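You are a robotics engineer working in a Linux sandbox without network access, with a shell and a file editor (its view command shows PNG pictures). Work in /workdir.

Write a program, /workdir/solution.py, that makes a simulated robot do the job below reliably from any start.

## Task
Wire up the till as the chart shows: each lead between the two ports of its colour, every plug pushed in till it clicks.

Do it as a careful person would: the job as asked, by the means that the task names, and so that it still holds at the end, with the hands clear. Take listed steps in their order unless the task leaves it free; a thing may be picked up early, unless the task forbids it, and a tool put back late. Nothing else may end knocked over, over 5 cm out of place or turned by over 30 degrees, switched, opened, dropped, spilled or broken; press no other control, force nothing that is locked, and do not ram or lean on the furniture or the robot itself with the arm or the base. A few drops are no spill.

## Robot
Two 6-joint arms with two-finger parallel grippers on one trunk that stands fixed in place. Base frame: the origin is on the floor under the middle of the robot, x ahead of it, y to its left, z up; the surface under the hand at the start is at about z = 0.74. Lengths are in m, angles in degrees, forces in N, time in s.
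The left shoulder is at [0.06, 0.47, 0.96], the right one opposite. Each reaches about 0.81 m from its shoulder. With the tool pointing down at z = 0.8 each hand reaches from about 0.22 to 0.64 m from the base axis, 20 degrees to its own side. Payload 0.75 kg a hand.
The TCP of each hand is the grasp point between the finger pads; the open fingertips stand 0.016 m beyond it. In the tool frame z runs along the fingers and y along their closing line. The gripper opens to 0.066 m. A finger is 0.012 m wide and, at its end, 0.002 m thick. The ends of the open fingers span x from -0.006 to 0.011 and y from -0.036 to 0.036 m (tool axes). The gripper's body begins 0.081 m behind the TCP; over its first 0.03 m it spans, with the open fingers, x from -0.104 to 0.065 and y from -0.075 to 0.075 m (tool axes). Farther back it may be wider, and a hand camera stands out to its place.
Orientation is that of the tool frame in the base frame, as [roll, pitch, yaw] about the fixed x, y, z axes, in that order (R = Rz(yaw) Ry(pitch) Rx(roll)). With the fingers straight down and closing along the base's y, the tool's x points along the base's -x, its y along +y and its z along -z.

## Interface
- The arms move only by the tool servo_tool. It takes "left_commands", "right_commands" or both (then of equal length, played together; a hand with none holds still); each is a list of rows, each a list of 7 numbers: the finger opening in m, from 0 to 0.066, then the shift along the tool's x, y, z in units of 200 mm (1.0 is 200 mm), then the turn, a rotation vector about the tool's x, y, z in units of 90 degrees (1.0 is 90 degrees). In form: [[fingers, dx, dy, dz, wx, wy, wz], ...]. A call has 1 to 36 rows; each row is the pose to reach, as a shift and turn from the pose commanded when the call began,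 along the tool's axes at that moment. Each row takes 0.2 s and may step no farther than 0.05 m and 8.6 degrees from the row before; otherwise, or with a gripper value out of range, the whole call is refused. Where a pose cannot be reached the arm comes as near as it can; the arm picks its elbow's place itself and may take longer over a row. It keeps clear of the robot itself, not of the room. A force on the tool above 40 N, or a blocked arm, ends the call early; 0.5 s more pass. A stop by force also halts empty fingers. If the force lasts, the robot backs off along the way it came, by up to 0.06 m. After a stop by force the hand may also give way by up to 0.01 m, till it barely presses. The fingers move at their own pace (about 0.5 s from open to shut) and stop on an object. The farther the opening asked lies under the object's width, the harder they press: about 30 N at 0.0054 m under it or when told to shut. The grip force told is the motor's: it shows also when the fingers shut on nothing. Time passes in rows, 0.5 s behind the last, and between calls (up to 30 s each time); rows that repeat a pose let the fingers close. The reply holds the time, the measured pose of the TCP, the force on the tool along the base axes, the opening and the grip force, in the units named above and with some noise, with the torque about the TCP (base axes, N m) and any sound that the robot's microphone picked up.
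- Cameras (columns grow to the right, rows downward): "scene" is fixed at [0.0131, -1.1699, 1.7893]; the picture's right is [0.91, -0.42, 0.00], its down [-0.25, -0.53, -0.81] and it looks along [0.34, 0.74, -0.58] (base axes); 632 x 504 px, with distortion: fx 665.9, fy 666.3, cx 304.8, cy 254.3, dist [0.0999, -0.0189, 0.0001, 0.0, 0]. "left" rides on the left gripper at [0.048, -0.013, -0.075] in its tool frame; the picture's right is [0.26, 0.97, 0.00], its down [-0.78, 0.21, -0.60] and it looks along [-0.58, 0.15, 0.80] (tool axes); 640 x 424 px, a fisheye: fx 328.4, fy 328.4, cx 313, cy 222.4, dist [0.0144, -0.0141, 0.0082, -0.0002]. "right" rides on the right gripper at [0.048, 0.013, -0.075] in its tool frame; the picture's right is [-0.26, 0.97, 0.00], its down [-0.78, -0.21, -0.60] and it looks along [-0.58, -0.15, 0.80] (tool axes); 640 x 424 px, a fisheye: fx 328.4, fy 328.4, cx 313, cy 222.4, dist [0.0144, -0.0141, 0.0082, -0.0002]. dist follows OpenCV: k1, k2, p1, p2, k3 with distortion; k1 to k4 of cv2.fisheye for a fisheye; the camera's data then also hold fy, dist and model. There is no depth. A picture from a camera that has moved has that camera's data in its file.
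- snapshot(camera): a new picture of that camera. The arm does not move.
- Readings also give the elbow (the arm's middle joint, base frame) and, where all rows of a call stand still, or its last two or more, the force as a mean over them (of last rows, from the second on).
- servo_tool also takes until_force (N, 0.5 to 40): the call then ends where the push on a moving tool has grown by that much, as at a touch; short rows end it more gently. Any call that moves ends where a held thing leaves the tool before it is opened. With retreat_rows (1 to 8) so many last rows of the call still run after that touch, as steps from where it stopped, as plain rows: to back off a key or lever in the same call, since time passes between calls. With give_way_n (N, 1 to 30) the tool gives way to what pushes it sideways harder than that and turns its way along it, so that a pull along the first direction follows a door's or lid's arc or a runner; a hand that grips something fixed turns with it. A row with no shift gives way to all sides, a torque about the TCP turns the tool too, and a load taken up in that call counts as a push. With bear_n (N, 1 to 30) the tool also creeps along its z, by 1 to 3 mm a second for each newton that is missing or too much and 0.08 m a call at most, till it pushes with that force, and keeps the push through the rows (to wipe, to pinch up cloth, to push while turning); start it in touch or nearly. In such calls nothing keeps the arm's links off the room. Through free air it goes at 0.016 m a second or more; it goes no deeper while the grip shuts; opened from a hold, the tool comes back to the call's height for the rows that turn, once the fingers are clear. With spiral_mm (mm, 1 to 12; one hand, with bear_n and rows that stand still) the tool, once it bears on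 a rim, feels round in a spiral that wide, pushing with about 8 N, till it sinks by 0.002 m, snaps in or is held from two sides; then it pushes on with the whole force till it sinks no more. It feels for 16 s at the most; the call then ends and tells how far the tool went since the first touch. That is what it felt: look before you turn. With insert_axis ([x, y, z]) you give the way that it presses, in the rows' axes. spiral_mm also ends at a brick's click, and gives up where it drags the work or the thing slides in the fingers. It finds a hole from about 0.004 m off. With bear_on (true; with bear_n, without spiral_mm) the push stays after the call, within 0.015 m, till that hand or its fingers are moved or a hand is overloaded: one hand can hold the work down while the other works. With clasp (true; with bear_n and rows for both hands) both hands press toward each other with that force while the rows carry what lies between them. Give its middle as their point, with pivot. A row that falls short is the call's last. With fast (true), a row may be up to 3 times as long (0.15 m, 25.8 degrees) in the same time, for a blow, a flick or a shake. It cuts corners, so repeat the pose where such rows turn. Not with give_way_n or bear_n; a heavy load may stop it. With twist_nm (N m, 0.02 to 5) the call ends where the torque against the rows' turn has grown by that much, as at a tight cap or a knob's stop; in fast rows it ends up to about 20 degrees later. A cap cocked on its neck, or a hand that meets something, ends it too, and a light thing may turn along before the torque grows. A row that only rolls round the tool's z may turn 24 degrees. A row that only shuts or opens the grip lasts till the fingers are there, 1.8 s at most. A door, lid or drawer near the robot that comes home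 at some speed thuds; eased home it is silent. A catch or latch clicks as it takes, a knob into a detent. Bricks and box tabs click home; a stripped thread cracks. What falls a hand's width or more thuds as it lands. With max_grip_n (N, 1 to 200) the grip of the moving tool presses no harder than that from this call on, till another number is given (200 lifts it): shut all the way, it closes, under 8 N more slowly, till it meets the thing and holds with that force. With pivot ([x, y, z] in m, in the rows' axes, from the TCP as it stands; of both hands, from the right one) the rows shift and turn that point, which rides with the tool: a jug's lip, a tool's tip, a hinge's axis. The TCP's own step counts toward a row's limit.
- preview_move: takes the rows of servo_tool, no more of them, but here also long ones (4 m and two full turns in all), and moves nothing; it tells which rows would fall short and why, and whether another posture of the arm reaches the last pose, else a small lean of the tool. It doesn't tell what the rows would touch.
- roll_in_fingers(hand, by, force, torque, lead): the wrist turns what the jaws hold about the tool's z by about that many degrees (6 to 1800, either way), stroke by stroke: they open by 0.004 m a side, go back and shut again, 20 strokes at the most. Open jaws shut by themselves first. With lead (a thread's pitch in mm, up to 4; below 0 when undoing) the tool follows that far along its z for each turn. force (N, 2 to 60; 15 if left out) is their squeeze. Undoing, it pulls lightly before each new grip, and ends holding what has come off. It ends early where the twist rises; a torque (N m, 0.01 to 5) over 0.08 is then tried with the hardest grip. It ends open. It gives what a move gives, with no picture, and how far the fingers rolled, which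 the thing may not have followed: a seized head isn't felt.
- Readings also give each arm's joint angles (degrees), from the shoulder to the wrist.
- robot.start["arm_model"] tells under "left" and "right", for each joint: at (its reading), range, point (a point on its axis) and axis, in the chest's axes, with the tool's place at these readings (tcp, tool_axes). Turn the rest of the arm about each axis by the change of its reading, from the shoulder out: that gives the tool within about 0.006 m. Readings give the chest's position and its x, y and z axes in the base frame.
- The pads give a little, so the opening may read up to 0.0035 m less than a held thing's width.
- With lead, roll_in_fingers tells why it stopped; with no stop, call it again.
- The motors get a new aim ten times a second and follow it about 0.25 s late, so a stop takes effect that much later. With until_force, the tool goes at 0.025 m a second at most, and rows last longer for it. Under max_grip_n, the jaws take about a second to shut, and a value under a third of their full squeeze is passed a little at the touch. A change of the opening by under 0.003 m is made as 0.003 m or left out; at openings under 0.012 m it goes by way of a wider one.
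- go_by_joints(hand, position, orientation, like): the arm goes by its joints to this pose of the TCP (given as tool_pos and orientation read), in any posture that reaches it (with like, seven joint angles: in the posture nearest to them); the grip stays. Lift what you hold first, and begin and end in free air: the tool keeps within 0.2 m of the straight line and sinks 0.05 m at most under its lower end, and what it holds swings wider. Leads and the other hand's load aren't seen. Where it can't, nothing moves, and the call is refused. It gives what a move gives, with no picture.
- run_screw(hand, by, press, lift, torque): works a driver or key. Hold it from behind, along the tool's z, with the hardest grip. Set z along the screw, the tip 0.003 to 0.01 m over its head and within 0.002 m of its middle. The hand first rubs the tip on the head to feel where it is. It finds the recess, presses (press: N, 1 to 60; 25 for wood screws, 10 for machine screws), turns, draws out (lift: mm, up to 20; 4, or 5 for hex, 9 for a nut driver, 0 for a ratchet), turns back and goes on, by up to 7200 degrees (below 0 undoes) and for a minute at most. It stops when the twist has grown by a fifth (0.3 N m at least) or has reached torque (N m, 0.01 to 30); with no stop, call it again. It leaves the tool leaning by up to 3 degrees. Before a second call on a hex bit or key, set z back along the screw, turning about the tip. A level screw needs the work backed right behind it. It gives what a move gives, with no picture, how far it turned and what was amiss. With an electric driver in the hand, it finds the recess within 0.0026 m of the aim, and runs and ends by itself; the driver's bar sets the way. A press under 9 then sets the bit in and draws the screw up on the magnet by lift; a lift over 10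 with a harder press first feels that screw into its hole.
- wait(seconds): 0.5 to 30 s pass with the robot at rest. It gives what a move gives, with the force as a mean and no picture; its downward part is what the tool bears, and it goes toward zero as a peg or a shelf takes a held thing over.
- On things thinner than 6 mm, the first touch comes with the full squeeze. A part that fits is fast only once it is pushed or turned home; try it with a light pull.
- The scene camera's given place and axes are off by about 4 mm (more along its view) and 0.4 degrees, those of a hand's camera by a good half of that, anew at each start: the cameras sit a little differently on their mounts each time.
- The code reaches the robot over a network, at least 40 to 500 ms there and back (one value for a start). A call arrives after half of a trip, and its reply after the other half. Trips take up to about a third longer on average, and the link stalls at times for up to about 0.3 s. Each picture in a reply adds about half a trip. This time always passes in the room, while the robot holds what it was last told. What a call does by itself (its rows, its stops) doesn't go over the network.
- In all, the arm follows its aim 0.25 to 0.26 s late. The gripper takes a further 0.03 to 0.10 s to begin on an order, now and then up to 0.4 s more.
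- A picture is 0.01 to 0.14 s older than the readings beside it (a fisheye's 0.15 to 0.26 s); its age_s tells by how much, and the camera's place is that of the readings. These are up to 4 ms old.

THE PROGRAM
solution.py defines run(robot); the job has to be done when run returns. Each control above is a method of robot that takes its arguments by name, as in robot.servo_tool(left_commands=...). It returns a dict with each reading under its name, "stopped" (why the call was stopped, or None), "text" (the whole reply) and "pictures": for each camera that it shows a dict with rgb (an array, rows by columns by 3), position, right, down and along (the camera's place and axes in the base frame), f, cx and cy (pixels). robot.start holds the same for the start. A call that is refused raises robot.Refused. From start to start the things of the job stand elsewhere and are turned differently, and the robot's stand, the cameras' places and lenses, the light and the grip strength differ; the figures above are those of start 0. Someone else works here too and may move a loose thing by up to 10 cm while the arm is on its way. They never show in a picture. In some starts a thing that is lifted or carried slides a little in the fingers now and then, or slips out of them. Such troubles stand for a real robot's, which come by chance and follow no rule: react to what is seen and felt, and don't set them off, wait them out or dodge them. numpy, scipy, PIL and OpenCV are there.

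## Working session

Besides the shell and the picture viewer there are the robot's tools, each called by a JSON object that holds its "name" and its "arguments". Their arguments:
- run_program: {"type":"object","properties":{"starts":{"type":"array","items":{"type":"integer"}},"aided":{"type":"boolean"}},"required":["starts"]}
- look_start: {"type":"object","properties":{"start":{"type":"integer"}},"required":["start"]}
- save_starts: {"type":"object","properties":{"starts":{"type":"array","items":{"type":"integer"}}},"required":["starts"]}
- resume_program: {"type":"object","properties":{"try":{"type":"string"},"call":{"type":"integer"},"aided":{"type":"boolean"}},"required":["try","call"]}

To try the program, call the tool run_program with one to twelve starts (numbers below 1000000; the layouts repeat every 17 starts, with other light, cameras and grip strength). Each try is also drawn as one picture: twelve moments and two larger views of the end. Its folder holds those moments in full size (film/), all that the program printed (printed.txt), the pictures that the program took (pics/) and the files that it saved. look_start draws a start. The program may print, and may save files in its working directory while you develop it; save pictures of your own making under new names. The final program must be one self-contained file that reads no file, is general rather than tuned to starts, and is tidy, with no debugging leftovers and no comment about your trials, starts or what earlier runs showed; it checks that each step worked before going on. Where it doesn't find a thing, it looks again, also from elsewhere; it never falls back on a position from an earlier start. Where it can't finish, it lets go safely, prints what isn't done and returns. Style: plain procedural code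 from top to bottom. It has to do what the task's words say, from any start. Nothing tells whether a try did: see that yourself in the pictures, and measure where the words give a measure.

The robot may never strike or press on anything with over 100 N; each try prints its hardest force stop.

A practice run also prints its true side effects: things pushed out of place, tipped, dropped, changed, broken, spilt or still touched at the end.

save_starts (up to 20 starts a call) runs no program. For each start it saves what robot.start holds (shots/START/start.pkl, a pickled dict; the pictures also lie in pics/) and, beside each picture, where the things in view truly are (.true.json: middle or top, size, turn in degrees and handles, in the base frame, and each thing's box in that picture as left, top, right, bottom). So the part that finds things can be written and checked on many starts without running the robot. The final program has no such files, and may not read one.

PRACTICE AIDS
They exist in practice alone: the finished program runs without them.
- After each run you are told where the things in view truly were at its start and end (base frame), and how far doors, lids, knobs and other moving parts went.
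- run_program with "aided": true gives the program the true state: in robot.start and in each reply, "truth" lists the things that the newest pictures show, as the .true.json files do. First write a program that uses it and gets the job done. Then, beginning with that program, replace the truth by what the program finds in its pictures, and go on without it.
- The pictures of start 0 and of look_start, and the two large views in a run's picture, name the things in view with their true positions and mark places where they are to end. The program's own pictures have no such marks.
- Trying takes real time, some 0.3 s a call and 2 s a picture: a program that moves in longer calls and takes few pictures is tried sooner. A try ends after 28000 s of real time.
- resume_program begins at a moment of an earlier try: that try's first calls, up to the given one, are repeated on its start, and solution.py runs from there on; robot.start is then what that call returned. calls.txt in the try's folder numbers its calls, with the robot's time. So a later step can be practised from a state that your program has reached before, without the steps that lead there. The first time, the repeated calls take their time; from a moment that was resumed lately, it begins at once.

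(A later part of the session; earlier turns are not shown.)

```bash
cd /workdir && cat src/e_plan.py; cat dev/build.sh dev/full.py dev/trace.py dev/rec.py dev/p.sh
```

```text
# ---------------------------------------------------------------- choosing grips and places

def tool_at_port(port, held, depth, off=(0.0, 0.0)):
    """The tool's pose with the held plug's tip this deep in the port; below zero it is before the face."""
    colour = port["colour"]
    return port_pose(port) @ frame((depth - BODY[colour][0] - TIP[colour], *off)) @ inverse(held)


def port_room(hand, port, held):
    """The joints' room in degrees while the held plug goes into the port; below zero it cannot be done."""
    home = tool_at_port(port, held, TIP[port["colour"]])
    if clearance(apply(home, hand_points(0.03)), obstacles()) < 0.003:
        return -1.0
    return min(joint_room(readings_for(hand, tool_at_port(port, held, depth))) for depth in (-0.05, 0.025))


def held_as_planned(tilt):
    return inverse(frame(-tool_turn(0, tilt * RAD) @ PAD - [0.004, 0, 0], tool_turn(0, tilt * RAD)))


def grip_opening(plug, grip):
    width = 2 * BOOT[1] if grip["along"] < -0.015 else 2 * BODY[plug["colour"]][2 if plug["on_side"] else 1]
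    return width + grip["spare"]


def grasp_pose(plug, grip):
    """The tool's pose with the fingers on either side of the plug and their tips at the table."""
    yaw = heading(plug["pose"]) + np.pi * grip["reverse"]
    turn = tool_turn(yaw, grip["tilt"] * RAD, grip["lean"] * RAD)
    pose = frame(apply(plug["pose"], np.array([grip["along"], 0, 0])) - turn @ PAD, turn)
    under = plug["pose"][2, 3] - BODY[plug["colour"]][1 if plug["on_side"] else 2]
    floor = np.clip(under, TABLE_Z - 0.003, TABLE_Z + 0.001)
    up = rot_z(yaw) @ rot_x(grip["lean"] * RAD)[:, 2]
    return shifted(pose, up / up[2] * (floor - apply(pose, finger_points(grip_opening(plug, grip), 4))[:, 2].min()))


def grip_trouble(plug, grip):
    """What speaks against a grip where the plug lies: little room for the joints, or things under the fingers."""
    pose, opening = grasp_pose(plug, grip), grip_opening(plug, grip)
    room = min(joint_room(readings_for(grip["hand"], backed(pose, back))) for back in (0, 0.07))
    if room < 0:
        return np.inf
    points = np.vstack([apply(backed(pose, back), hand_points(opening)) for back in (0, 0.015, 0.035)])
    fixed = clearance(points, obstacles())
    if fixed < 0.004 or apply(pose, GRIPPER)[:, 2].min() < TABLE_Z + 0.008:
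        return np.inf
    others = [plug_box(p["colour"], p["pose"]) for plugs in LOOSE.values() for p in plugs if gap(p["pose"], plug["pose"]) > 0.008]
    others += [(seated(port) @ frame((-0.04, 0, -0.003)), (0.015, 0.004, 0.005)) for port in PORTS if port["wired"]]
    loose = clearance(points, others) if others else 1.0
    across = np.linspace((opening - grip["spare"]) / 2 + 0.001, opening / 2 + 0.003, 5)
    swept = np.array([(x, side * y, 0.014) for x in np.linspace(-0.006, 0.012, 8) for y in across for side in (-1, 1)])
    cords = np.mean(cords_at(apply(pose, swept)) > 0)
    return (0.12 * max(0, 8 - room) + 150 * max(0, 0.01 - fixed) + 1200 * max(0, 0.003 - loose)
            + min(6, 50 * cords) + sum(2.5 * likeness(plug, grip, *miss) for miss in MISSES))


def likeness(plug, grip, missed_pose, missed_grip):
    """How much a grip resembles one that has failed."""
    if gap(plug["pose"], missed_pose) > 0.02:
        return 0.0
    return np.mean([grip[key] == missed_grip[key] for key in ("hand", "tilt", "lean", "reverse", "along")]) ** 3


def port_cost(plug, port):
    """A lead stays uncrossed if its left plug goes to its left port."""
    ports = empty_ports(plug["colour"])
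    others = [p for p in LOOSE[plug["colour"]] if gap(p["pose"], plug["pose"]) > 0.008]
    if len(ports) < 2 or not others:
        return 0.0
    is_left = rot_z(heading(plug["pose"]))[:, 1] @ (plug["pose"] - others[0]["pose"])[:3, 3] > 0
    return 0.0 if is_left == (port is ports[0]) else 1.0


def choose_grip(plug, hands=HANDS):
    """The best grip for a plug: one that takes it straight to a port, or else one to lay it somewhere better."""
    grips = []
    for hand in hands:
        for tilt in (25, 20, 30, 15, 35, 10, 40, 45, 0, -10, -20):
            ways = [(port_cost(plug, port) + 0.12 * max(0, 8 - room), port) for port in empty_ports(plug["colour"])
                    for room in [port_room(hand, port, held_as_planned(tilt))] if room > 0 and tilt >= 10 and not plug["on_side"]]
            way_cost, port = min(ways, key=lambda way: way[0], default=(0, None))
            for lean, reverse, along, spare in itertools.product((0, 10, -10, 20, -20, 30, -30, 38, -38), (False, True),
                                                                 (-0.004, -0.009, 0.003, 0.009, -0.022), (0.014, 0.008)):
                direct = port is not None and abs(lean) <= 20 and not reverse and abs(along + 0.003) < 0.007
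                cost = way_cost + 0.02 * abs(tilt - 25) if direct else 3.5 + 0.02 * abs(tilt - (0 if plug["on_side"] else 15))
                cost += 0.07 * abs(lean) + 0.5 * reverse + 70 * abs(along + 0.004) + 0.5 * ((spare < 0.01) != (abs(lean) > 15))
                grips.append({"hand": hand, "tilt": tilt, "lean": lean, "reverse": reverse, "along": along, "spare": spare,
                              "port": port if direct else None, "cost": cost})
    best = None
    for grip in sorted(grips, key=lambda grip: grip["cost"]):
        if best and grip["cost"] >= best["cost"]:
            break
        grip["cost"] += grip_trouble(plug, grip)
        if grip["cost"] < (best["cost"] if best else np.inf):
            best = grip
    return best


def tool_at_rest(colour, held, spot, roll):
    """The tool's pose with the held plug at a spot (x, y, heading), rolled, and it or the gripper just on the table."""
    pose = frame([spot[0], spot[1], TABLE_Z], rot_z(spot[2]) @ rot_x(roll)) @ inverse(held)
    lowest = min(apply(pose, finger_points(0.02))[:, 2].min(), apply(pose, GRIPPER)[:, 2].min() - 0.008,
                 apply(pose @ held, plug_points(colour)[0])[:, 2].min())
    return shifted(pose, (0, 0, TABLE_Z + 0.0005 - lowest))


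def choose_rest(hand, colour, held, on_side, port):
    """Where to lay the held plug so that a hand can take it to a port: the tool's pose there."""
    ports = [port] if port else empty_ports(colour)
    takers = [(h, tilt) for p in ports for h in HANDS for tilt in (15, 25, 35) if port_room(h, p, held_as_planned(tilt)) > 3]
    others = [p for plugs in LOOSE.values() for p in plugs]
    boxes, here = obstacles(others), true_tool(hand) @ held
    anchors = [port_pose(p) for p in PORTS if p["colour"] == colour and p["wired"]]
    own = COLOURS.index(colour) + 1
    space = ndimage.distance_transform_edt((CORDS == 0) | (CORDS == own) & (len(anchors) > 0)) * CELL
    spots = []
    for x, y, yaw in itertools.product(np.arange(0.27, 0.48, 0.02), np.arange(-0.4, 0.36, 0.02), np.arange(-60, 61, 20) * RAD):
        plug = lying_plug(colour, x, y, yaw, False)
        axis = apply(plug, np.array([[a, 0, 0] for a in (-0.04, -0.02, 0, 0.02)]))
        cells = np.round((axis[:, :2] - GRID[0, 0, :2]) / CELL).astype(int)
        cost = 100 * max(0, 0.035 - space[cells[:, 0], cells[:, 1]].min()) + 4 * gap(plug, here) + 15 * max(0, 0.32 - x)
        cost += 0.5 * np.arccos(np.clip(plug[:3, 0] @ here[:3, 0], -1, 1)) + sum(30 * max(0, gap(plug, a) - 0.25) for a in anchors)
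        spots.append((cost, (x, y, yaw), plug, axis))
    best = (np.inf, None)
    for cost, spot, plug, axis in sorted(spots, key=lambda s: s[0]):
        if cost >= best[0]:
            break
        cost += 80 * max(0, 0.045 - clearance(axis, boxes)) + 60 * max(0, 0.07 - clearance(axis, device_boxes()))
        if cost >= best[0]:
            continue
        rooms = [min(joint_room(readings_for(h, plug @ frame(turn=rot_z(swerve)) @ inverse(held_as_planned(tilt))))
                     for swerve in (-0.6, 0.6)) for h, tilt in takers]
        cost += 0.3 * np.clip(12 - max(rooms, default=0), 0, 20)
        for roll in (48 * RAD, -48 * RAD) if on_side else (0.0,):
            pose = tool_at_rest(colour, held, spot, roll + on_side * np.sign(here[2, 1]) * np.pi / 2)
            room = min(joint_room(readings_for(hand, p)) for p in (pose, backed(pose, 0.07), shifted(pose, (0, 0, 0.05))))
            if cost < best[0] and room > 2 and clearance(apply(pose, hand_points(0.035)), boxes) > 0.008:
                best = (cost, pose)
    return best[1]


#!/bin/bash
# dev/build.sh experiment
cd /workdir; cat src/[a-h]_*.py dev/rec.py dev/trace.py dev/x.py dev/$1.py > solution.py; python -m py_compile solution.py && wc -l solution.py
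_next=next_plug; BUDGET=[24]
def next_plug(*a):
    BUDGET[0]-=1
    if BUDGET[0]<0: raise SystemError('budget')
    return _next(*a)
def main(robot): job(robot)
# ---- development only: tracing
def state(): return copy.deepcopy(dict(ARM=ARM,FACES=FACES,PORTS=PORTS,LOOSE=LOOSE,MISSES=MISSES))
_keep=Rec.keep
def _keep2(s,name,kw,r):
    d=_keep(s,name,kw,r); d.pop('arm'); d['state']=state()
    for p in d['pictures'].values():
        if 'rgb' in p: p['png']=cv2.imencode('.png',np.ascontiguousarray(p.pop('rgb')))[1]
    if name=='snapshot': d['cords']=np.uint8(CORDS)
    if r.get('stopped') or 'reach' in r.get('text','') or r.get('heard'): print(f'   [{len(LOG)}] !! stopped={r.get("stopped")} heard={r.get("heard")}',[l for l in r['text'].split('\n') if 'reach' in l or 'measured one' in l][:2])
    return d
Rec.keep=_keep2
def gs(g): return None if g is None else f"{g['hand']} t{g['tilt']} l{g['lean']} {'REV ' if g['reverse'] else ''}a{g['along']*1000:.0f} s{g['spare']*1000:.0f} -> {g['port'] and g['port']['device']} {g['cost']:.1f}"
def ps(p): return f"{p['colour']}{' SIDE' if p['on_side'] else ''} {pp(p['pose'])}"
def hs(hand):
    l=ARM[hand]['load']
    return None if not l else f"{(l['pose'][:3,3]*1000).round(1)} tilt {np.degrees(np.arctan2(l['pose'][2,0],-l['pose'][0,0])):.1f} side {l['on_side']} firm {l['firm']} w {ARM[hand]['width']}"
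def now(): return [d['time_s'] for d in LOG if 'time_s' in d][-1]
def truth(key):
    for d in LOG[::-1]:
        if d['pictures']: return [(t['centre'],t.get('yaw'),t.get('tilt')) for t in d.get('truth',[]) if key in t['name']]
def trace(name,before=None,after=None):
    f=globals()[name]
    def g(*a,**k):
        if before: print(f'[{len(LOG)-1}] t={now()} {name}',before(*a,**k))
        r=f(*a,**k)
        if after: print(f'[{len(LOG)-1}]    {name} ->',after(r,*a,**k))
        return r
    globals()[name]=g
def errs(): return ' | '.join(f"{h} {(e[:6]/RAD).round(1)} {(e[6:9]*1000).round(1)} {(e[9:12]/RAD).round(2)} {(e[12:15]*1000).round(1)} {(e[15:]/RAD).round(2)}" for h in HANDS for e in [ARM[h]['errors']])
trace('survey',None,lambda r,*a: errs()+'\n'+'\n'.join(f'      {n} {pp(f)}' for n,f in FACES.items())+'\n'+'\n'.join('      '+ps(p) for v in LOOSE.values() for p in v))
trace('search',lambda r,c:c)
trace('pick',lambda r,p,g:ps(p)+' '+gs(g),lambda x,r,p,g:hs(g['hand']))
trace('find_again',lambda r,p:p['device']+pp(port_pose(p)),lambda x,r,p:pp(port_pose(p)))
trace('sight',None,lambda x,r,h,p,s:f"{ps(x)} rim {x['rim']:.3f} {truth(p['colour']+' plug') or ''}")
trace('grasp_pose') if 0 else None
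trace('check_load',None,lambda x,v:f"{x} {hs(v['hand'])}")
trace('check_port',None,lambda x,v,p:f"{x} {pp(port_pose(p))} tip {(tip_in_port(v['hand'],p)*1000).round(1) if ARM[v['hand']]['load'] else ''}")
trace('lay_down',lambda r,h:hs(h),lambda x,r,h:[ps(p) for v in LOOSE.values() for p in v])
trace('plug_in',lambda r,h,p:f"{h} {p['device']} {p['colour']} room {port_room(h,p,ARM[h]['load']['pose']):.0f}",lambda x,r,h,p:p['wired'])
_touch=touch; _press=press; _creep=creep; FREE=[0]
def tr(key,near):
    T=[t for d in LOG[::-1] if d['pictures'] for t in d.get('truth',[]) if key in t['name']][:2 if 'plug' in key else 1]
    if not T: return None
    t=min(T,key=lambda t:np.linalg.norm(t['centre']-near)); return t['centre'],t['yaw']+90,t['tilt'],t['foot_top_z']
def rel(port):
    p=tr(port['colour']+' plug',port_pose(port)[:3,3]); d=tr(port['device'],port_pose(port)[:3,3])
    if not p or not d: return '?'
    R=rot_z(d[1]*RAD); half={'printer':0.09,'scale':0.1,'till':0.1,'cash drawer':0.142}[port['device']]; v=(np.array(p[0])-d[0])@R
    return f"TRUE depth {1000*(v[0]+half+0.015+0.005+TIP[port['colour']]/2):.1f} y {1000*(v[1]-port['offset']):.1f} z {p[0][2]} plug yaw {p[1]} tilt {p[2]} dev {d[0][:2]} {d[1]}"
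def spy(f,name,robot,hand,port,*a):
    global send
    rec=[]; ax=port_pose(port)[:3,:3]; old=send; F0=[]; lead0=joints_for(hand,ARM[hand]['aim'])-ARM[hand]['joints']
    def n(*b,**k):
        old(*b,**k); t=tip_in_port(hand,port); arm=ARM[hand]
        if name=='TOUCH':
            if t[0]<-0.003 or not F0: F0.append(arm['force']); FREE[0]=np.median(F0[-4:],axis=0)
            rec[:]=['%.1f,%.1f,%.1f'%tuple(t*1000)+'(%.1f)'%((FREE[0]-arm['force'])@ax[:,0])]
        else:
            F=np.linalg.solve(jacobian(hand,held_tip(hand))[:,:3].T,(STIFFNESS*(joints_for(hand,arm['aim'])-arm['joints']-lead0))[:3])@ax
            rec.append(('~' if len(b[2])>3 else '')+'%.1f(%.0f/%.0f)'%(t[0]*1000,F[0]+1.5,(FREE[0]-arm['force'])@ax[:,0])); rec_last[:]=[(t*1000).round(1),((FREE[0]-arm['force'])@ax).round(0),round(np.linalg.norm(arm['force']))]
    rec_last=[]; send=n; r=None
    try: r=f(robot,hand,port,*a)
    finally: send=old; print(f'[{len(LOG)-1}]    {name}',port['device'],port['colour'],hand,' '.join(rec).replace('-0,','0,'),*rec_last,'=>',r)
    return r
_note=note_port
def note_port(port,pose):
    if gap(port_pose(port),pose)>0.006: print(f'[{len(LOG)-1}]    MOVED',port['device'],port['colour'],pp(port_pose(port)),'->',pp(pose))
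    _note(port,pose)
def touch(robot,hand,port,off): return spy(_touch,'TOUCH',robot,hand,port,off)
def press(robot,hand,port,*a):
    r=spy(_press,'PRESS',robot,hand,port,*a)
    if 'truth' in LOG[0]:
        listen(robot.snapshot(camera=hand)); print('         ',rel(port))
    return r
def restore(path,call):
    L=pickle.load(open(path+'/log.pkl','rb')); S=L[call+1]['state']
    ARM.update(S['ARM']); FACES.update(S['FACES']); LOOSE.update(S['LOOSE']); MISSES[:]=S['MISSES']; PORTS[:]=S['PORTS']; [p.setdefault('lost',False) for p in PORTS]
    CORDS[:]=[d['cords'] for d in L[:call+2] if 'cords' in d][-1]
# ---- development only
import pickle, time, copy, traceback
np.set_printoptions(precision=4,suppress=True,linewidth=200)
LOG=[]
class Rec:
    def __init__(s,robot):
        s.r=robot; s.start=robot.start; s.Refused=robot.Refused; s.n=0
        LOG.append(s.keep('start',{},robot.start))
    def keep(s,name,kw,r):
        d=dict(r); d['pictures']={c:dict(p) for c,p in r.get('pictures',{}).items()}; d['call']=name; d['kw']=kw; d['arm']=copy.deepcopy(ARM); return d
    def __getattr__(s,name):
        def f(**kw):
            r=getattr(s.r,name)(**kw); s.n+=1; LOG.append(s.keep(name,kw,r)); return r
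        return f
def dump(): pickle.dump(LOG,open('log.pkl','wb'))
def extra(r): return [l for l in r['text'].split('\n') if l.split(':')[0] not in r or 'reach' in l or 'heard' in l or 'went' in l or 'stopped' in l]
def show(tag,r,h,ref=None):
    T=true_tool(h); a=ARM[h]
    e='' if ref is None else (frame_twist(inverse(ref)@T)*[1e3,1e3,1e3,1/RAD,1/RAD,1/RAD]).round(1)
    print(f'[{len(LOG)-1}]',tag,h,'t',r['time_s'],(T[:3,3]*1000).round(1),e,'dq',((a['joints']-joints_for(h,a['aim']))/RAD).round(2),'F',r.get(h+'_mean force',r[h+'_ft_force']),'w',r[h+'_gripper_width'],r[h+'_gripper_force'],r['stopped'],extra(r))
def pp(T): return f"{(T[:3,3]*1000).round(1)} {Rotation.from_matrix(T[:3,:3]).as_euler('xyz',degrees=True).round(1)}"
def run(robot):
    try: main(Rec(robot))
    except Exception: traceback.print_exc(file=__import__('sys').stdout)
    dump()
#!/bin/bash
# print the newest (or given) run's output
cd /workdir; d=$(ls -d runs/${1}* | tail -1); echo $d; sed -E 's/ \(\[0.619, -0.083.*//' $d/printed.txt | cut -c1-${2:-230}
```

```bash
cd /workdir && cat src/b_vision.py
```

```text
# ---------------------------------------------------------------- pictures

def wood_gain(rgb):
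    """Gains for red, green and blue that give the table top its usual colour."""
    hue, sat, value = cv2.split(cv2.cvtColor(np.float32(rgb) / 255, cv2.COLOR_RGB2HSV))
    wood = np.float32(rgb[(hue > 22) & (hue < 44) & (sat > 0.18) & (sat < 0.62) & (value > 0.25) & (value < 0.95)])
    return WOOD / WOOD[1] / np.median(wood / wood[:, 1:2], axis=0) if len(wood) > 2000 else np.ones(3)


def fisheye(lens, angle):
    k, a2 = lens["dist"], angle * angle
    return 1 + a2 * (k[0] + a2 * (k[1] + a2 * (k[2] + a2 * k[3])))


def to_rays(lens, pixels):
    flat = (pixels - [lens["cx"], lens["cy"]]) / [lens["f"], lens["fy"]]
    angle = radius = np.linalg.norm(flat, axis=-1, keepdims=True)
    for _ in range(4):
        angle = radius / fisheye(lens, angle)
    return np.concatenate([unit(flat) * np.sin(angle), np.cos(angle)], axis=-1)


def to_pixels(lens, points):
    angle = np.arccos(np.clip(unit(points)[..., 2:], -1, 1))
    return unit(points[..., :2]) * angle * fisheye(lens, angle) * [lens["f"], lens["fy"]] + [lens["cx"], lens["cy"]]


def sample(image, pixels, outside=0.0):
    return ndimage.map_coordinates(np.float32(image), [pixels[..., 1], pixels[..., 0]], order=1, cval=outside)


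def outline(image, mask, colour):
    """Points on the rim of a colour's patches, to a fraction of a pixel, with their outward directions."""
    rows, cols = np.nonzero(mask & ~ndimage.binary_erosion(mask, border_value=1))
    down, right = np.gradient(cv2.GaussianBlur(np.float32(mask), (0, 0), 1.2))
    out = -np.c_[right[rows, cols], down[rows, cols]]
    keep = np.linalg.norm(out, axis=1) > 0.08
    points, out = np.c_[cols, rows][keep].astype(float), unit(out[keep])
    tint = cv2.GaussianBlur(image @ np.float32(TINT[colour]), (0, 0), 0.6)
    steps = np.linspace(-3, 3, 13)
    for _ in range(2):
        across = sample(tint, points[:, None] + steps[:, None] * out[:, None])
        low = across[:, -3:].mean(axis=1)
        rise = np.maximum(across[:, :3].mean(axis=1) - low, 1e-3)
        share = np.clip((across - low[:, None]) / rise[:, None], -0.1, 1.1)
        move = 0.5 * (share.sum(axis=1) - share[:, 0] / 2 - share[:, -1] / 2) - 3
        points = points + np.clip(move, -2, 2)[:, None] * out
    keep = (rise > 10) & (abs(move) < 0.7) & (points > 4).all(axis=1) & (points < np.array(mask.shape[::-1]) - 5).all(axis=1)
    return points[keep], out[keep]


def make_view(hand, picture):
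    arm = ARM[hand]
    lens = {key: picture[key] for key in ("f", "fy", "cx", "cy", "dist")}
    image = np.float32(picture["rgb"] * arm["gain"])
    hue, sat, value = cv2.split(cv2.cvtColor(cv2.GaussianBlur(image, (0, 0), 0.7) / 255, cv2.COLOR_RGB2HSV))
    view = {"hand": hand, "lens": lens, "mask": {}, "edges": {}, "sat": sat, "value": value,
            "wood": (hue > 20) & (hue < 46) & (sat > 0.28) & (value > 0.12),
            "joints": joints_for(hand, camera_pose(picture) @ inverse(arm["mount"]))}
    for colour, (first, last, least) in HUE.items():
        strength = sat * value * (((hue - first) % 360 < last - first) & (sat > least))
        mask = strength > np.maximum(0.07, 0.4 * cv2.dilate(strength, np.ones((11, 11))))
        points, out = outline(image, mask, colour)
        rays = to_rays(lens, points)
        view["mask"][colour] = mask
        view["edges"][colour] = rays, unit(to_rays(lens, points + out) - rays)
    view["camera"] = true_camera(hand, view["joints"])
    return view


# ---------------------------------------------------------------- fitting plugs and ports to outlines

def box_distance(points, half, rounding):
    over = abs(points) - np.array(half) + rounding
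    return np.linalg.norm(np.maximum(over, 0), axis=-1) + np.minimum(over.max(axis=-1), 0) - rounding


def plug_distance(colour, points):
    behind = -points[..., 0] - BODY[colour][0]
    cone = np.hypot(points[..., 1], points[..., 2]) - BOOT[1] + (BOOT[1] - BOOT[2]) * behind / BOOT[0]
    boot = np.maximum(cone, np.maximum(behind - BOOT[0], -behind - 0.002))
    return np.minimum(box_distance(points, BODY[colour], ROUNDING), boot)


def slope(distance, points):
    return unit(np.stack([distance(points + d) - distance(points - d) for d in np.eye(points.shape[1]) * 2e-4], axis=1))


def plug_rim(colour, eye, rays):
    """For each ray: by how much it misses the plug, where it comes nearest, and the outward direction there."""
    depth, span = -rays @ eye, 0.03
    for count in (21, 7, 7):
        trials = depth[:, None] + np.linspace(-span, span, count)
        miss = plug_distance(colour, eye + trials[..., None] * rays[:, None])
        depth, span = trials[np.arange(len(rays)), miss.argmin(axis=1)], 2 * span / (count - 1)
    points = eye + depth[:, None] * rays
    out = slope(lambda p: plug_distance(colour, p), points)
    out = unit(out - rays * np.sum(out * rays, axis=1, keepdims=True))
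    on_plug = points[:, 0] > 0.002 - BODY[colour][0] - BOOT[0]
    return np.where(on_plug, miss.min(axis=1) + 0.0008 * depth, 1.0), points, out


def plate_distance(colour, points):
    return np.maximum(box_distance(points, PLATE[:2], PLATE[2]), -box_distance(points, HOLE[colour][:2], HOLE[colour][2]))


def plate_rim(colour, eye, rays):
    depth = -eye[0] / np.maximum(rays[:, 0], 1e-3)
    points = eye + depth[:, None] * rays
    flat = np.c_[np.zeros(len(rays)), slope(lambda p: plate_distance(colour, p), points[:, 1:])]
    out = unit(np.cross(np.cross([1, 0, 0], flat), rays))
    lean = np.sum(out * flat, axis=1)
    return plate_distance(colour, points[:, 1:]) * abs(lean) - 0.0009 * depth, points, out * np.sign(lean)[:, None]


def fit(view, colour, rim, guess, spread, gates=(6, 4, 3, 2, 1.5, 1.5), start=None):
    """Moves a pose till its shape lies on the colour's outline. The spread tells how far (m) and by how
    many degrees it may be off the guess, along its own axes. Gives the pose and the length of rim matched (m)."""
    rays, outs = view["edges"][colour]
    pose = guess if start is None else start
    toward = apply(inverse(view["camera"]), pose[:3, 3])
    near = (np.linalg.norm(np.cross(rays, toward), axis=1) < 0.036) & (rays @ toward > 0)
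    rays, outs = rays[near], outs[near]
    pixel = np.linalg.norm(toward) / view["lens"]["f"]
    firmness = 1 / (np.array(spread) * [1, 1, 1, RAD, RAD, RAD]) ** 2
    if len(rays) < 12:
        return pose, 0.0
    for gate in gates:
        camera = inverse(pose) @ view["camera"]
        miss, points, out = rim(colour, camera[:3, 3], rays @ camera[:3, :3].T)
        agrees = np.sum(out * (outs @ camera[:3, :3].T), axis=1) > 0.7
        weight = agrees * np.clip(1 - (miss / pixel / gate) ** 2, 0, 1) ** 2
        rows = np.c_[out, np.cross(points, out)]
        weighted = rows.T * weight / (0.8 * pixel) ** 2
        off = frame_twist(inverse(guess) @ pose)
        pose = pose @ twist_frame(np.linalg.solve(weighted @ rows + np.diag(firmness), weighted @ miss - firmness * off))
    return pose, np.sum(weight > 0.2) * pixel


def plug_points(colour):
    """Points whose hulls make up a plug's body and its boot."""
    corners = np.array(np.meshgrid([-1, 1], [-1, 1], [-1, 1])).reshape(3, -1).T
    body = (corners[:, None] * (np.array(BODY[colour]) - 0.002 * (1 - np.eye(3)))).reshape(-1, 3)
    ring = np.array([[0, np.cos(a), np.sin(a)] for a in np.arange(8) * np.pi / 4])
    back = np.array([-BODY[colour][0], 0, 0])
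    return body, np.vstack([back + ring * BOOT[1], back - [BOOT[0], 0, 0] + ring * BOOT[2]])


def lying_plug(colour, x, y, yaw, on_side):
    return frame([x, y, TABLE_Z + BODY[colour][1 if on_side else 2]], rot_z(yaw) @ rot_x(on_side * np.pi / 2))


def draw_hull(shape, pixels):
    canvas = np.zeros(shape, np.uint8)
    cv2.fillConvexPoly(canvas, cv2.convexHull(np.int32(np.round(pixels * 8))), 1, shift=3)
    return canvas


def match_plug(view, colour, spot, free):
    """The likeliest poses of a plug lying near a spot on the table, by matching its silhouette to the free mask."""
    eye, step = view["camera"][:3, 3], 0.001
    along = unit(spot - eye)
    right = unit(np.cross(along, view["camera"][:3, 1]))
    axes = np.array([right, np.cross(along, right)])
    grid = (np.stack(np.meshgrid(np.arange(101), np.arange(101)), axis=-1) - 50) * step
    patch = sample(free, to_pixels(view["lens"], apply(inverse(view["camera"]), spot + grid @ axes)))
    found = []
    for on_side in (False, True)[:1 + (colour != "red")]:
        for yaw in np.arange(0, 360, 12) * RAD:
            pose = lying_plug(colour, *spot[:2], yaw, on_side)
            ways = [apply(pose, part) - eye for part in plug_points(colour)]
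            body, boot = [draw_hull((71, 71), (w * ((spot - eye) @ along / (w @ along))[:, None]) @ axes.T / step + 35) for w in ways]
            whole = body | boot
            pattern = np.float32(whole) + 1.5 * (whole - body) - 0.8 * (cv2.dilate(whole, np.ones((7, 7))) - whole)
            _, score, _, best = cv2.minMaxLoc(cv2.matchTemplate(patch, np.float32(pattern), cv2.TM_CCORR))
            way = spot + (np.array(best) - 15) * step @ axes - eye
            place = eye + way * (spot[2] - eye[2]) / way[2]
            found.append((score / pattern.clip(0).sum(), on_side, lying_plug(colour, *place[:2], yaw, on_side)))
    return sorted(found, key=lambda f: -f[0])


def plug_look(view, colour, pose):
    """How well a plug at this pose explains the picture: the share of its body and of its boot in its colour,
    the share of that colour where its metal tip would be, and its silhouette."""
    mask = view["mask"][colour]
    local = inverse(view["camera"]) @ pose
    body, boot = [draw_hull(mask.shape, to_pixels(view["lens"], apply(local, part))) > 0 for part in plug_points(colour)]
    return mask[body].sum() / max(body.sum(), 1), mask[boot & ~body].mean() if (boot & ~body).any() else 1.0, body | boot


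def find_plugs(view, colour, rough=False):
    """The plugs of a colour that lie on the table, each as a dict with its pose. Rough: the camera's pose is still in doubt."""
    free = view["mask"][colour].copy()
    eye, turn = view["camera"][:3, 3], view["camera"][:3, :3]
    thickness = cv2.distanceTransform(np.uint8(free), cv2.DIST_L2, 5)
    rows, cols = np.nonzero((thickness > 2.5) & (thickness >= cv2.dilate(thickness, np.ones((7, 7)))))
    rays = to_rays(view["lens"], np.c_[cols, rows].astype(float)) @ turn.T
    depth = (TABLE_Z + 0.0065 - eye[2]) / np.minimum(rays[:, 2], -1e-3)
    spots, radius = eye + rays * depth[:, None], thickness[rows, cols] * depth / view["lens"]["f"]
    likely = (radius > 0.0042) & (radius < 0.017) & (depth < 0.5) & (rays[:, 2] < -0.3) & (spots[:, 0] < 0.72)
    spread = (0.02, 0.02, 0.02, 4, 4, 20) if rough else (0.01, 0.01, 0.002, 4, 3, 20)
    plugs, tried = [], []
    for i in sorted(np.nonzero(likely)[0], key=lambda i: -radius[i]):
        if not free[rows[i], cols[i]] or any(np.linalg.norm(spots[i] - t) < 0.012 for t in tried):
            continue
        tried.append(spots[i])
        matches, fits = match_plug(view, colour, spots[i], free), []
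        for score, on_side, guess in matches:
            if score < max(0.5, matches[0][0] - 0.12) or len(fits) == 4:
                break
            if any(on_side == f["on_side"] and guess[:3, 0] @ f["pose"][:3, 0] > 0.8 for f in fits):
                continue
            order = [0, 2, 1, 3, 5, 4] if on_side else range(6)
            pose, rim = fit(view, colour, plug_rim, guess, np.array(spread)[order])
            body, boot, shape = plug_look(view, colour, pose)
            off = abs(pose[2, 3] - guess[2, 3]) / spread[2]
            fits.append({"colour": colour, "pose": pose, "on_side": on_side, "rim": rim, "filled": body, "shape": shape,
                         "merit": rim / 0.11 + body + 0.5 * boot - 0.02 * off ** 2 - 0.04 * on_side})
        best = max(fits, key=lambda f: f["merit"], default=None)
        if best and best["rim"] > 0.045 and best["filled"] > 0.7 and free[best["shape"]].mean() > 0.6:
            shape = best.pop("shape")
            free &= ~shape
            around = ndimage.binary_dilation(shape, iterations=6) & ~ndimage.binary_dilation(shape, iterations=2)
            if view["wood"][around].mean() > 0.35:
                plugs.append(best)
    return plugs


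def find_ports(view, colour, rough=False):
    """The poses of the empty ports of a colour that are wholly in sight."""
    eye, turn = view["camera"][:3, 3], view["camera"][:3, :3]
    labels, _ = ndimage.label(view["mask"][colour])
    ports = []
    for label, box in enumerate(ndimage.find_objects(labels), 1):
        patch = labels[box] == label
        if not 80 < patch.sum() < 12000:
            continue
        pixels = np.argwhere(patch)[:, ::-1] + [box[1].start, box[0].start]
        hull = cv2.convexHull(np.int32(pixels))
        area = cv2.contourArea(hull) + cv2.arcLength(hull, True) / 2
        ray = turn @ to_rays(view["lens"], pixels.mean(axis=0))
        if not 0.5 < patch.sum() / area < 0.99 or ray[0] < 0.2:
            continue
        fits = []
        for yaw in (0, -25 * RAD, 25 * RAD):
            facing = max(ray @ rot_z(yaw)[:, 0], 0.1)
            place = eye + ray * view["lens"]["f"] * np.sqrt(4 * PLATE[0] * PLATE[1] * facing / area)
            if abs(place[2] - PORT_Z) > 0.06 or not 0.3 < place[0] < 0.75:
                continue
            if not rough:
                place = eye + ray * (PORT_Z - eye[2]) / ray[2] if ray[2] < -0.25 else place
            spread = (0.03, 0.03, 0.03, 4, 4, 15) if rough else (0.02, 0.02, 0.002, 0.3, 0.3, 15)
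            pose, rim = fit(view, colour, plate_rim, frame(place, rot_z(yaw)), spread, (8, 5, 3, 2, 1.5, 1.5))
            whole = (cv2.arcLength(hull, True) + 2 * np.sqrt(np.pi * max(area - patch.sum(), 0))) * gap(pose, view["camera"]) / view["lens"]["f"]
            fits.append((rim / whole, pose))
        share, pose = max(fits, key=lambda f: f[0], default=(0, None))
        if share > 0.55 and abs(pose[2, 3] - PORT_Z) < (0.04 if rough else 0.008) and plate_look(view, colour, pose):
            ports.append(pose)
    return ports


def plate_look(view, colour, pose):
    """Whether the picture shows this colour all over the plate, but neither in its hole nor around it."""
    grid = np.array(np.meshgrid(np.linspace(-0.018, 0.018, 25), np.linspace(-0.014, 0.014, 21))).reshape(2, -1).T
    seen = sample(view["mask"][colour], to_pixels(view["lens"], apply(inverse(view["camera"]) @ pose, np.c_[np.zeros(len(grid)), grid])))
    distance, hole = plate_distance(colour, grid), box_distance(grid, HOLE[colour][:2], HOLE[colour][2]) < -0.0015
    return seen[distance < -0.0015].mean() > 0.88 and seen[hole].mean() < 0.5 and seen[(distance > 0.0015) & ~hole].mean() < 0.25


# ---------------------------------------------------------------- calibration

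def group_sightings(views, rough):
    """Gathers what the views show into landmarks: (height, [(view, place in its camera's frame), ...])."""
    marks = []
    for view in views:
        view["camera"] = true_camera(view["hand"], view["joints"])
        for colour in COLOURS:
            sights = [("port", PORT_Z, pose) for pose in find_ports(view, colour, rough)]
            sights += [("plug", TABLE_Z + BODY[colour][1 if p["on_side"] else 2], p["pose"])
                       for p in find_plugs(view, colour, rough) if p["filled"] > 0.88 and p["rim"] > 0.07]
            for kind, height, pose in sights:
                sight = (view, apply(inverse(view["camera"]), pose[:3, 3]))
                marks.append({"kind": (kind, colour), "height": height, "sights": [sight]})
    return marks


def mark_place(mark):
    return np.median([apply(true_camera(view["hand"], view["joints"]), local) for view, local in mark["sights"]], axis=0)


def merge_marks(marks, reach):
    """Joins sightings of one kind from different views, the nearest first."""
    marks = [dict(mark, place=mark_place(mark)) for mark in marks]
    while True:
        pairs = [(np.linalg.norm(a["place"] - b["place"]) / reach[a["kind"][0]], i, j)
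                 for i, a in enumerate(marks) for j, b in enumerate(marks[:i])
                 if a["kind"] == b["kind"] and not any(u is v for u, _ in a["sights"] for v, _ in b["sights"])]
        if not pairs or min(pairs)[0] > 1:
            return marks
        _, i, j = min(pairs)
        other = marks.pop(i)
        marks[j]["sights"] = marks[j]["sights"] + other["sights"]
        marks[j]["place"] = mark_place(marks[j])


def adjust(views, marks):
    """Finds the arms' errors that make all sightings of each landmark agree."""
    spread = np.r_[np.array([1, 0.7, 0.7, 3, 2, 3]) * RAD, [0.0012] * 3, [0.2 * RAD] * 3, [0.003] * 3, [0.4 * RAD] * 2]
    sights = [(k, next(i for i, v in enumerate(views) if v is view), local)
              for k, mark in enumerate(marks) for view, local in mark["sights"]]
    which, where, local = (np.array(column) for column in zip(*sights))
    heights = np.array([mark["height"] for mark in marks])
    sure = np.array([0.0005 if mark["kind"][0] == "port" else 0.001 for mark in marks])
    ranges = np.linalg.norm(local, axis=1, keepdims=True)
    ways = local / ranges

    def misfit(x):
        errors = dict(zip(HANDS, x.reshape(2, -1) * spread))
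        cameras = np.array([true_camera(v["hand"], v["joints"], errors[v["hand"]]) for v in views])[where]
        places = np.einsum("nij,nj->ni", cameras[:, :3, :3], local) + cameras[:, :3, 3]
        along = np.einsum("nij,nj->ni", cameras[:, :3, :3], ways)
        outer = along[:, :, None] * along[:, None, :]
        root = (np.eye(3) - outer) / (0.0003 + 0.0015 * ranges[..., None]) + outer / (0.15 * ranges[..., None] ** 2)
        info, pull = np.zeros((len(marks), 3, 3)), np.zeros((len(marks), 3))
        info[:, 2, 2], pull[:, 2] = 1 / sure ** 2, heights / sure ** 2
        np.add.at(info, which, root @ root)
        np.add.at(pull, which, np.einsum("nij,nj->ni", root @ root, places))
        best = np.linalg.solve(info, pull[..., None])[..., 0]
        return np.r_[np.einsum("nij,nj->ni", root, places - best[which]).ravel(), (best[:, 2] - heights) / sure, x]

    x = np.concatenate([ARM[hand]["errors"] / spread for hand in HANDS])
    for loss in ("soft_l1", "cauchy"):
        x = least_squares(misfit, x, loss=loss, f_scale=2.0, max_nfev=25).x
    for hand, errors in zip(HANDS, x.reshape(2, -1) * spread):
        ARM[hand]["errors"] = errors


def calibrate(views):
    """Works out the arms' errors from the plugs and ports in the views. Gives the landmarks."""
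    sightings = group_sightings(views, True)
    adjust(views, sightings)
    adjust(views, merge_marks(sightings, {"port": 0.05, "plug": 0.015}))
    adjust(views, merge_marks(sightings, {"port": 0.03, "plug": 0.012}))
    marks = merge_marks(group_sightings(views, False), {"port": 0.02, "plug": 0.008})
    adjust(views, marks)
    for view in views:
        view["camera"] = true_camera(view["hand"], view["joints"])
    return marks
```

```bash
cd /workdir && dev/build.sh full
```

```text
1503 solution.py
```

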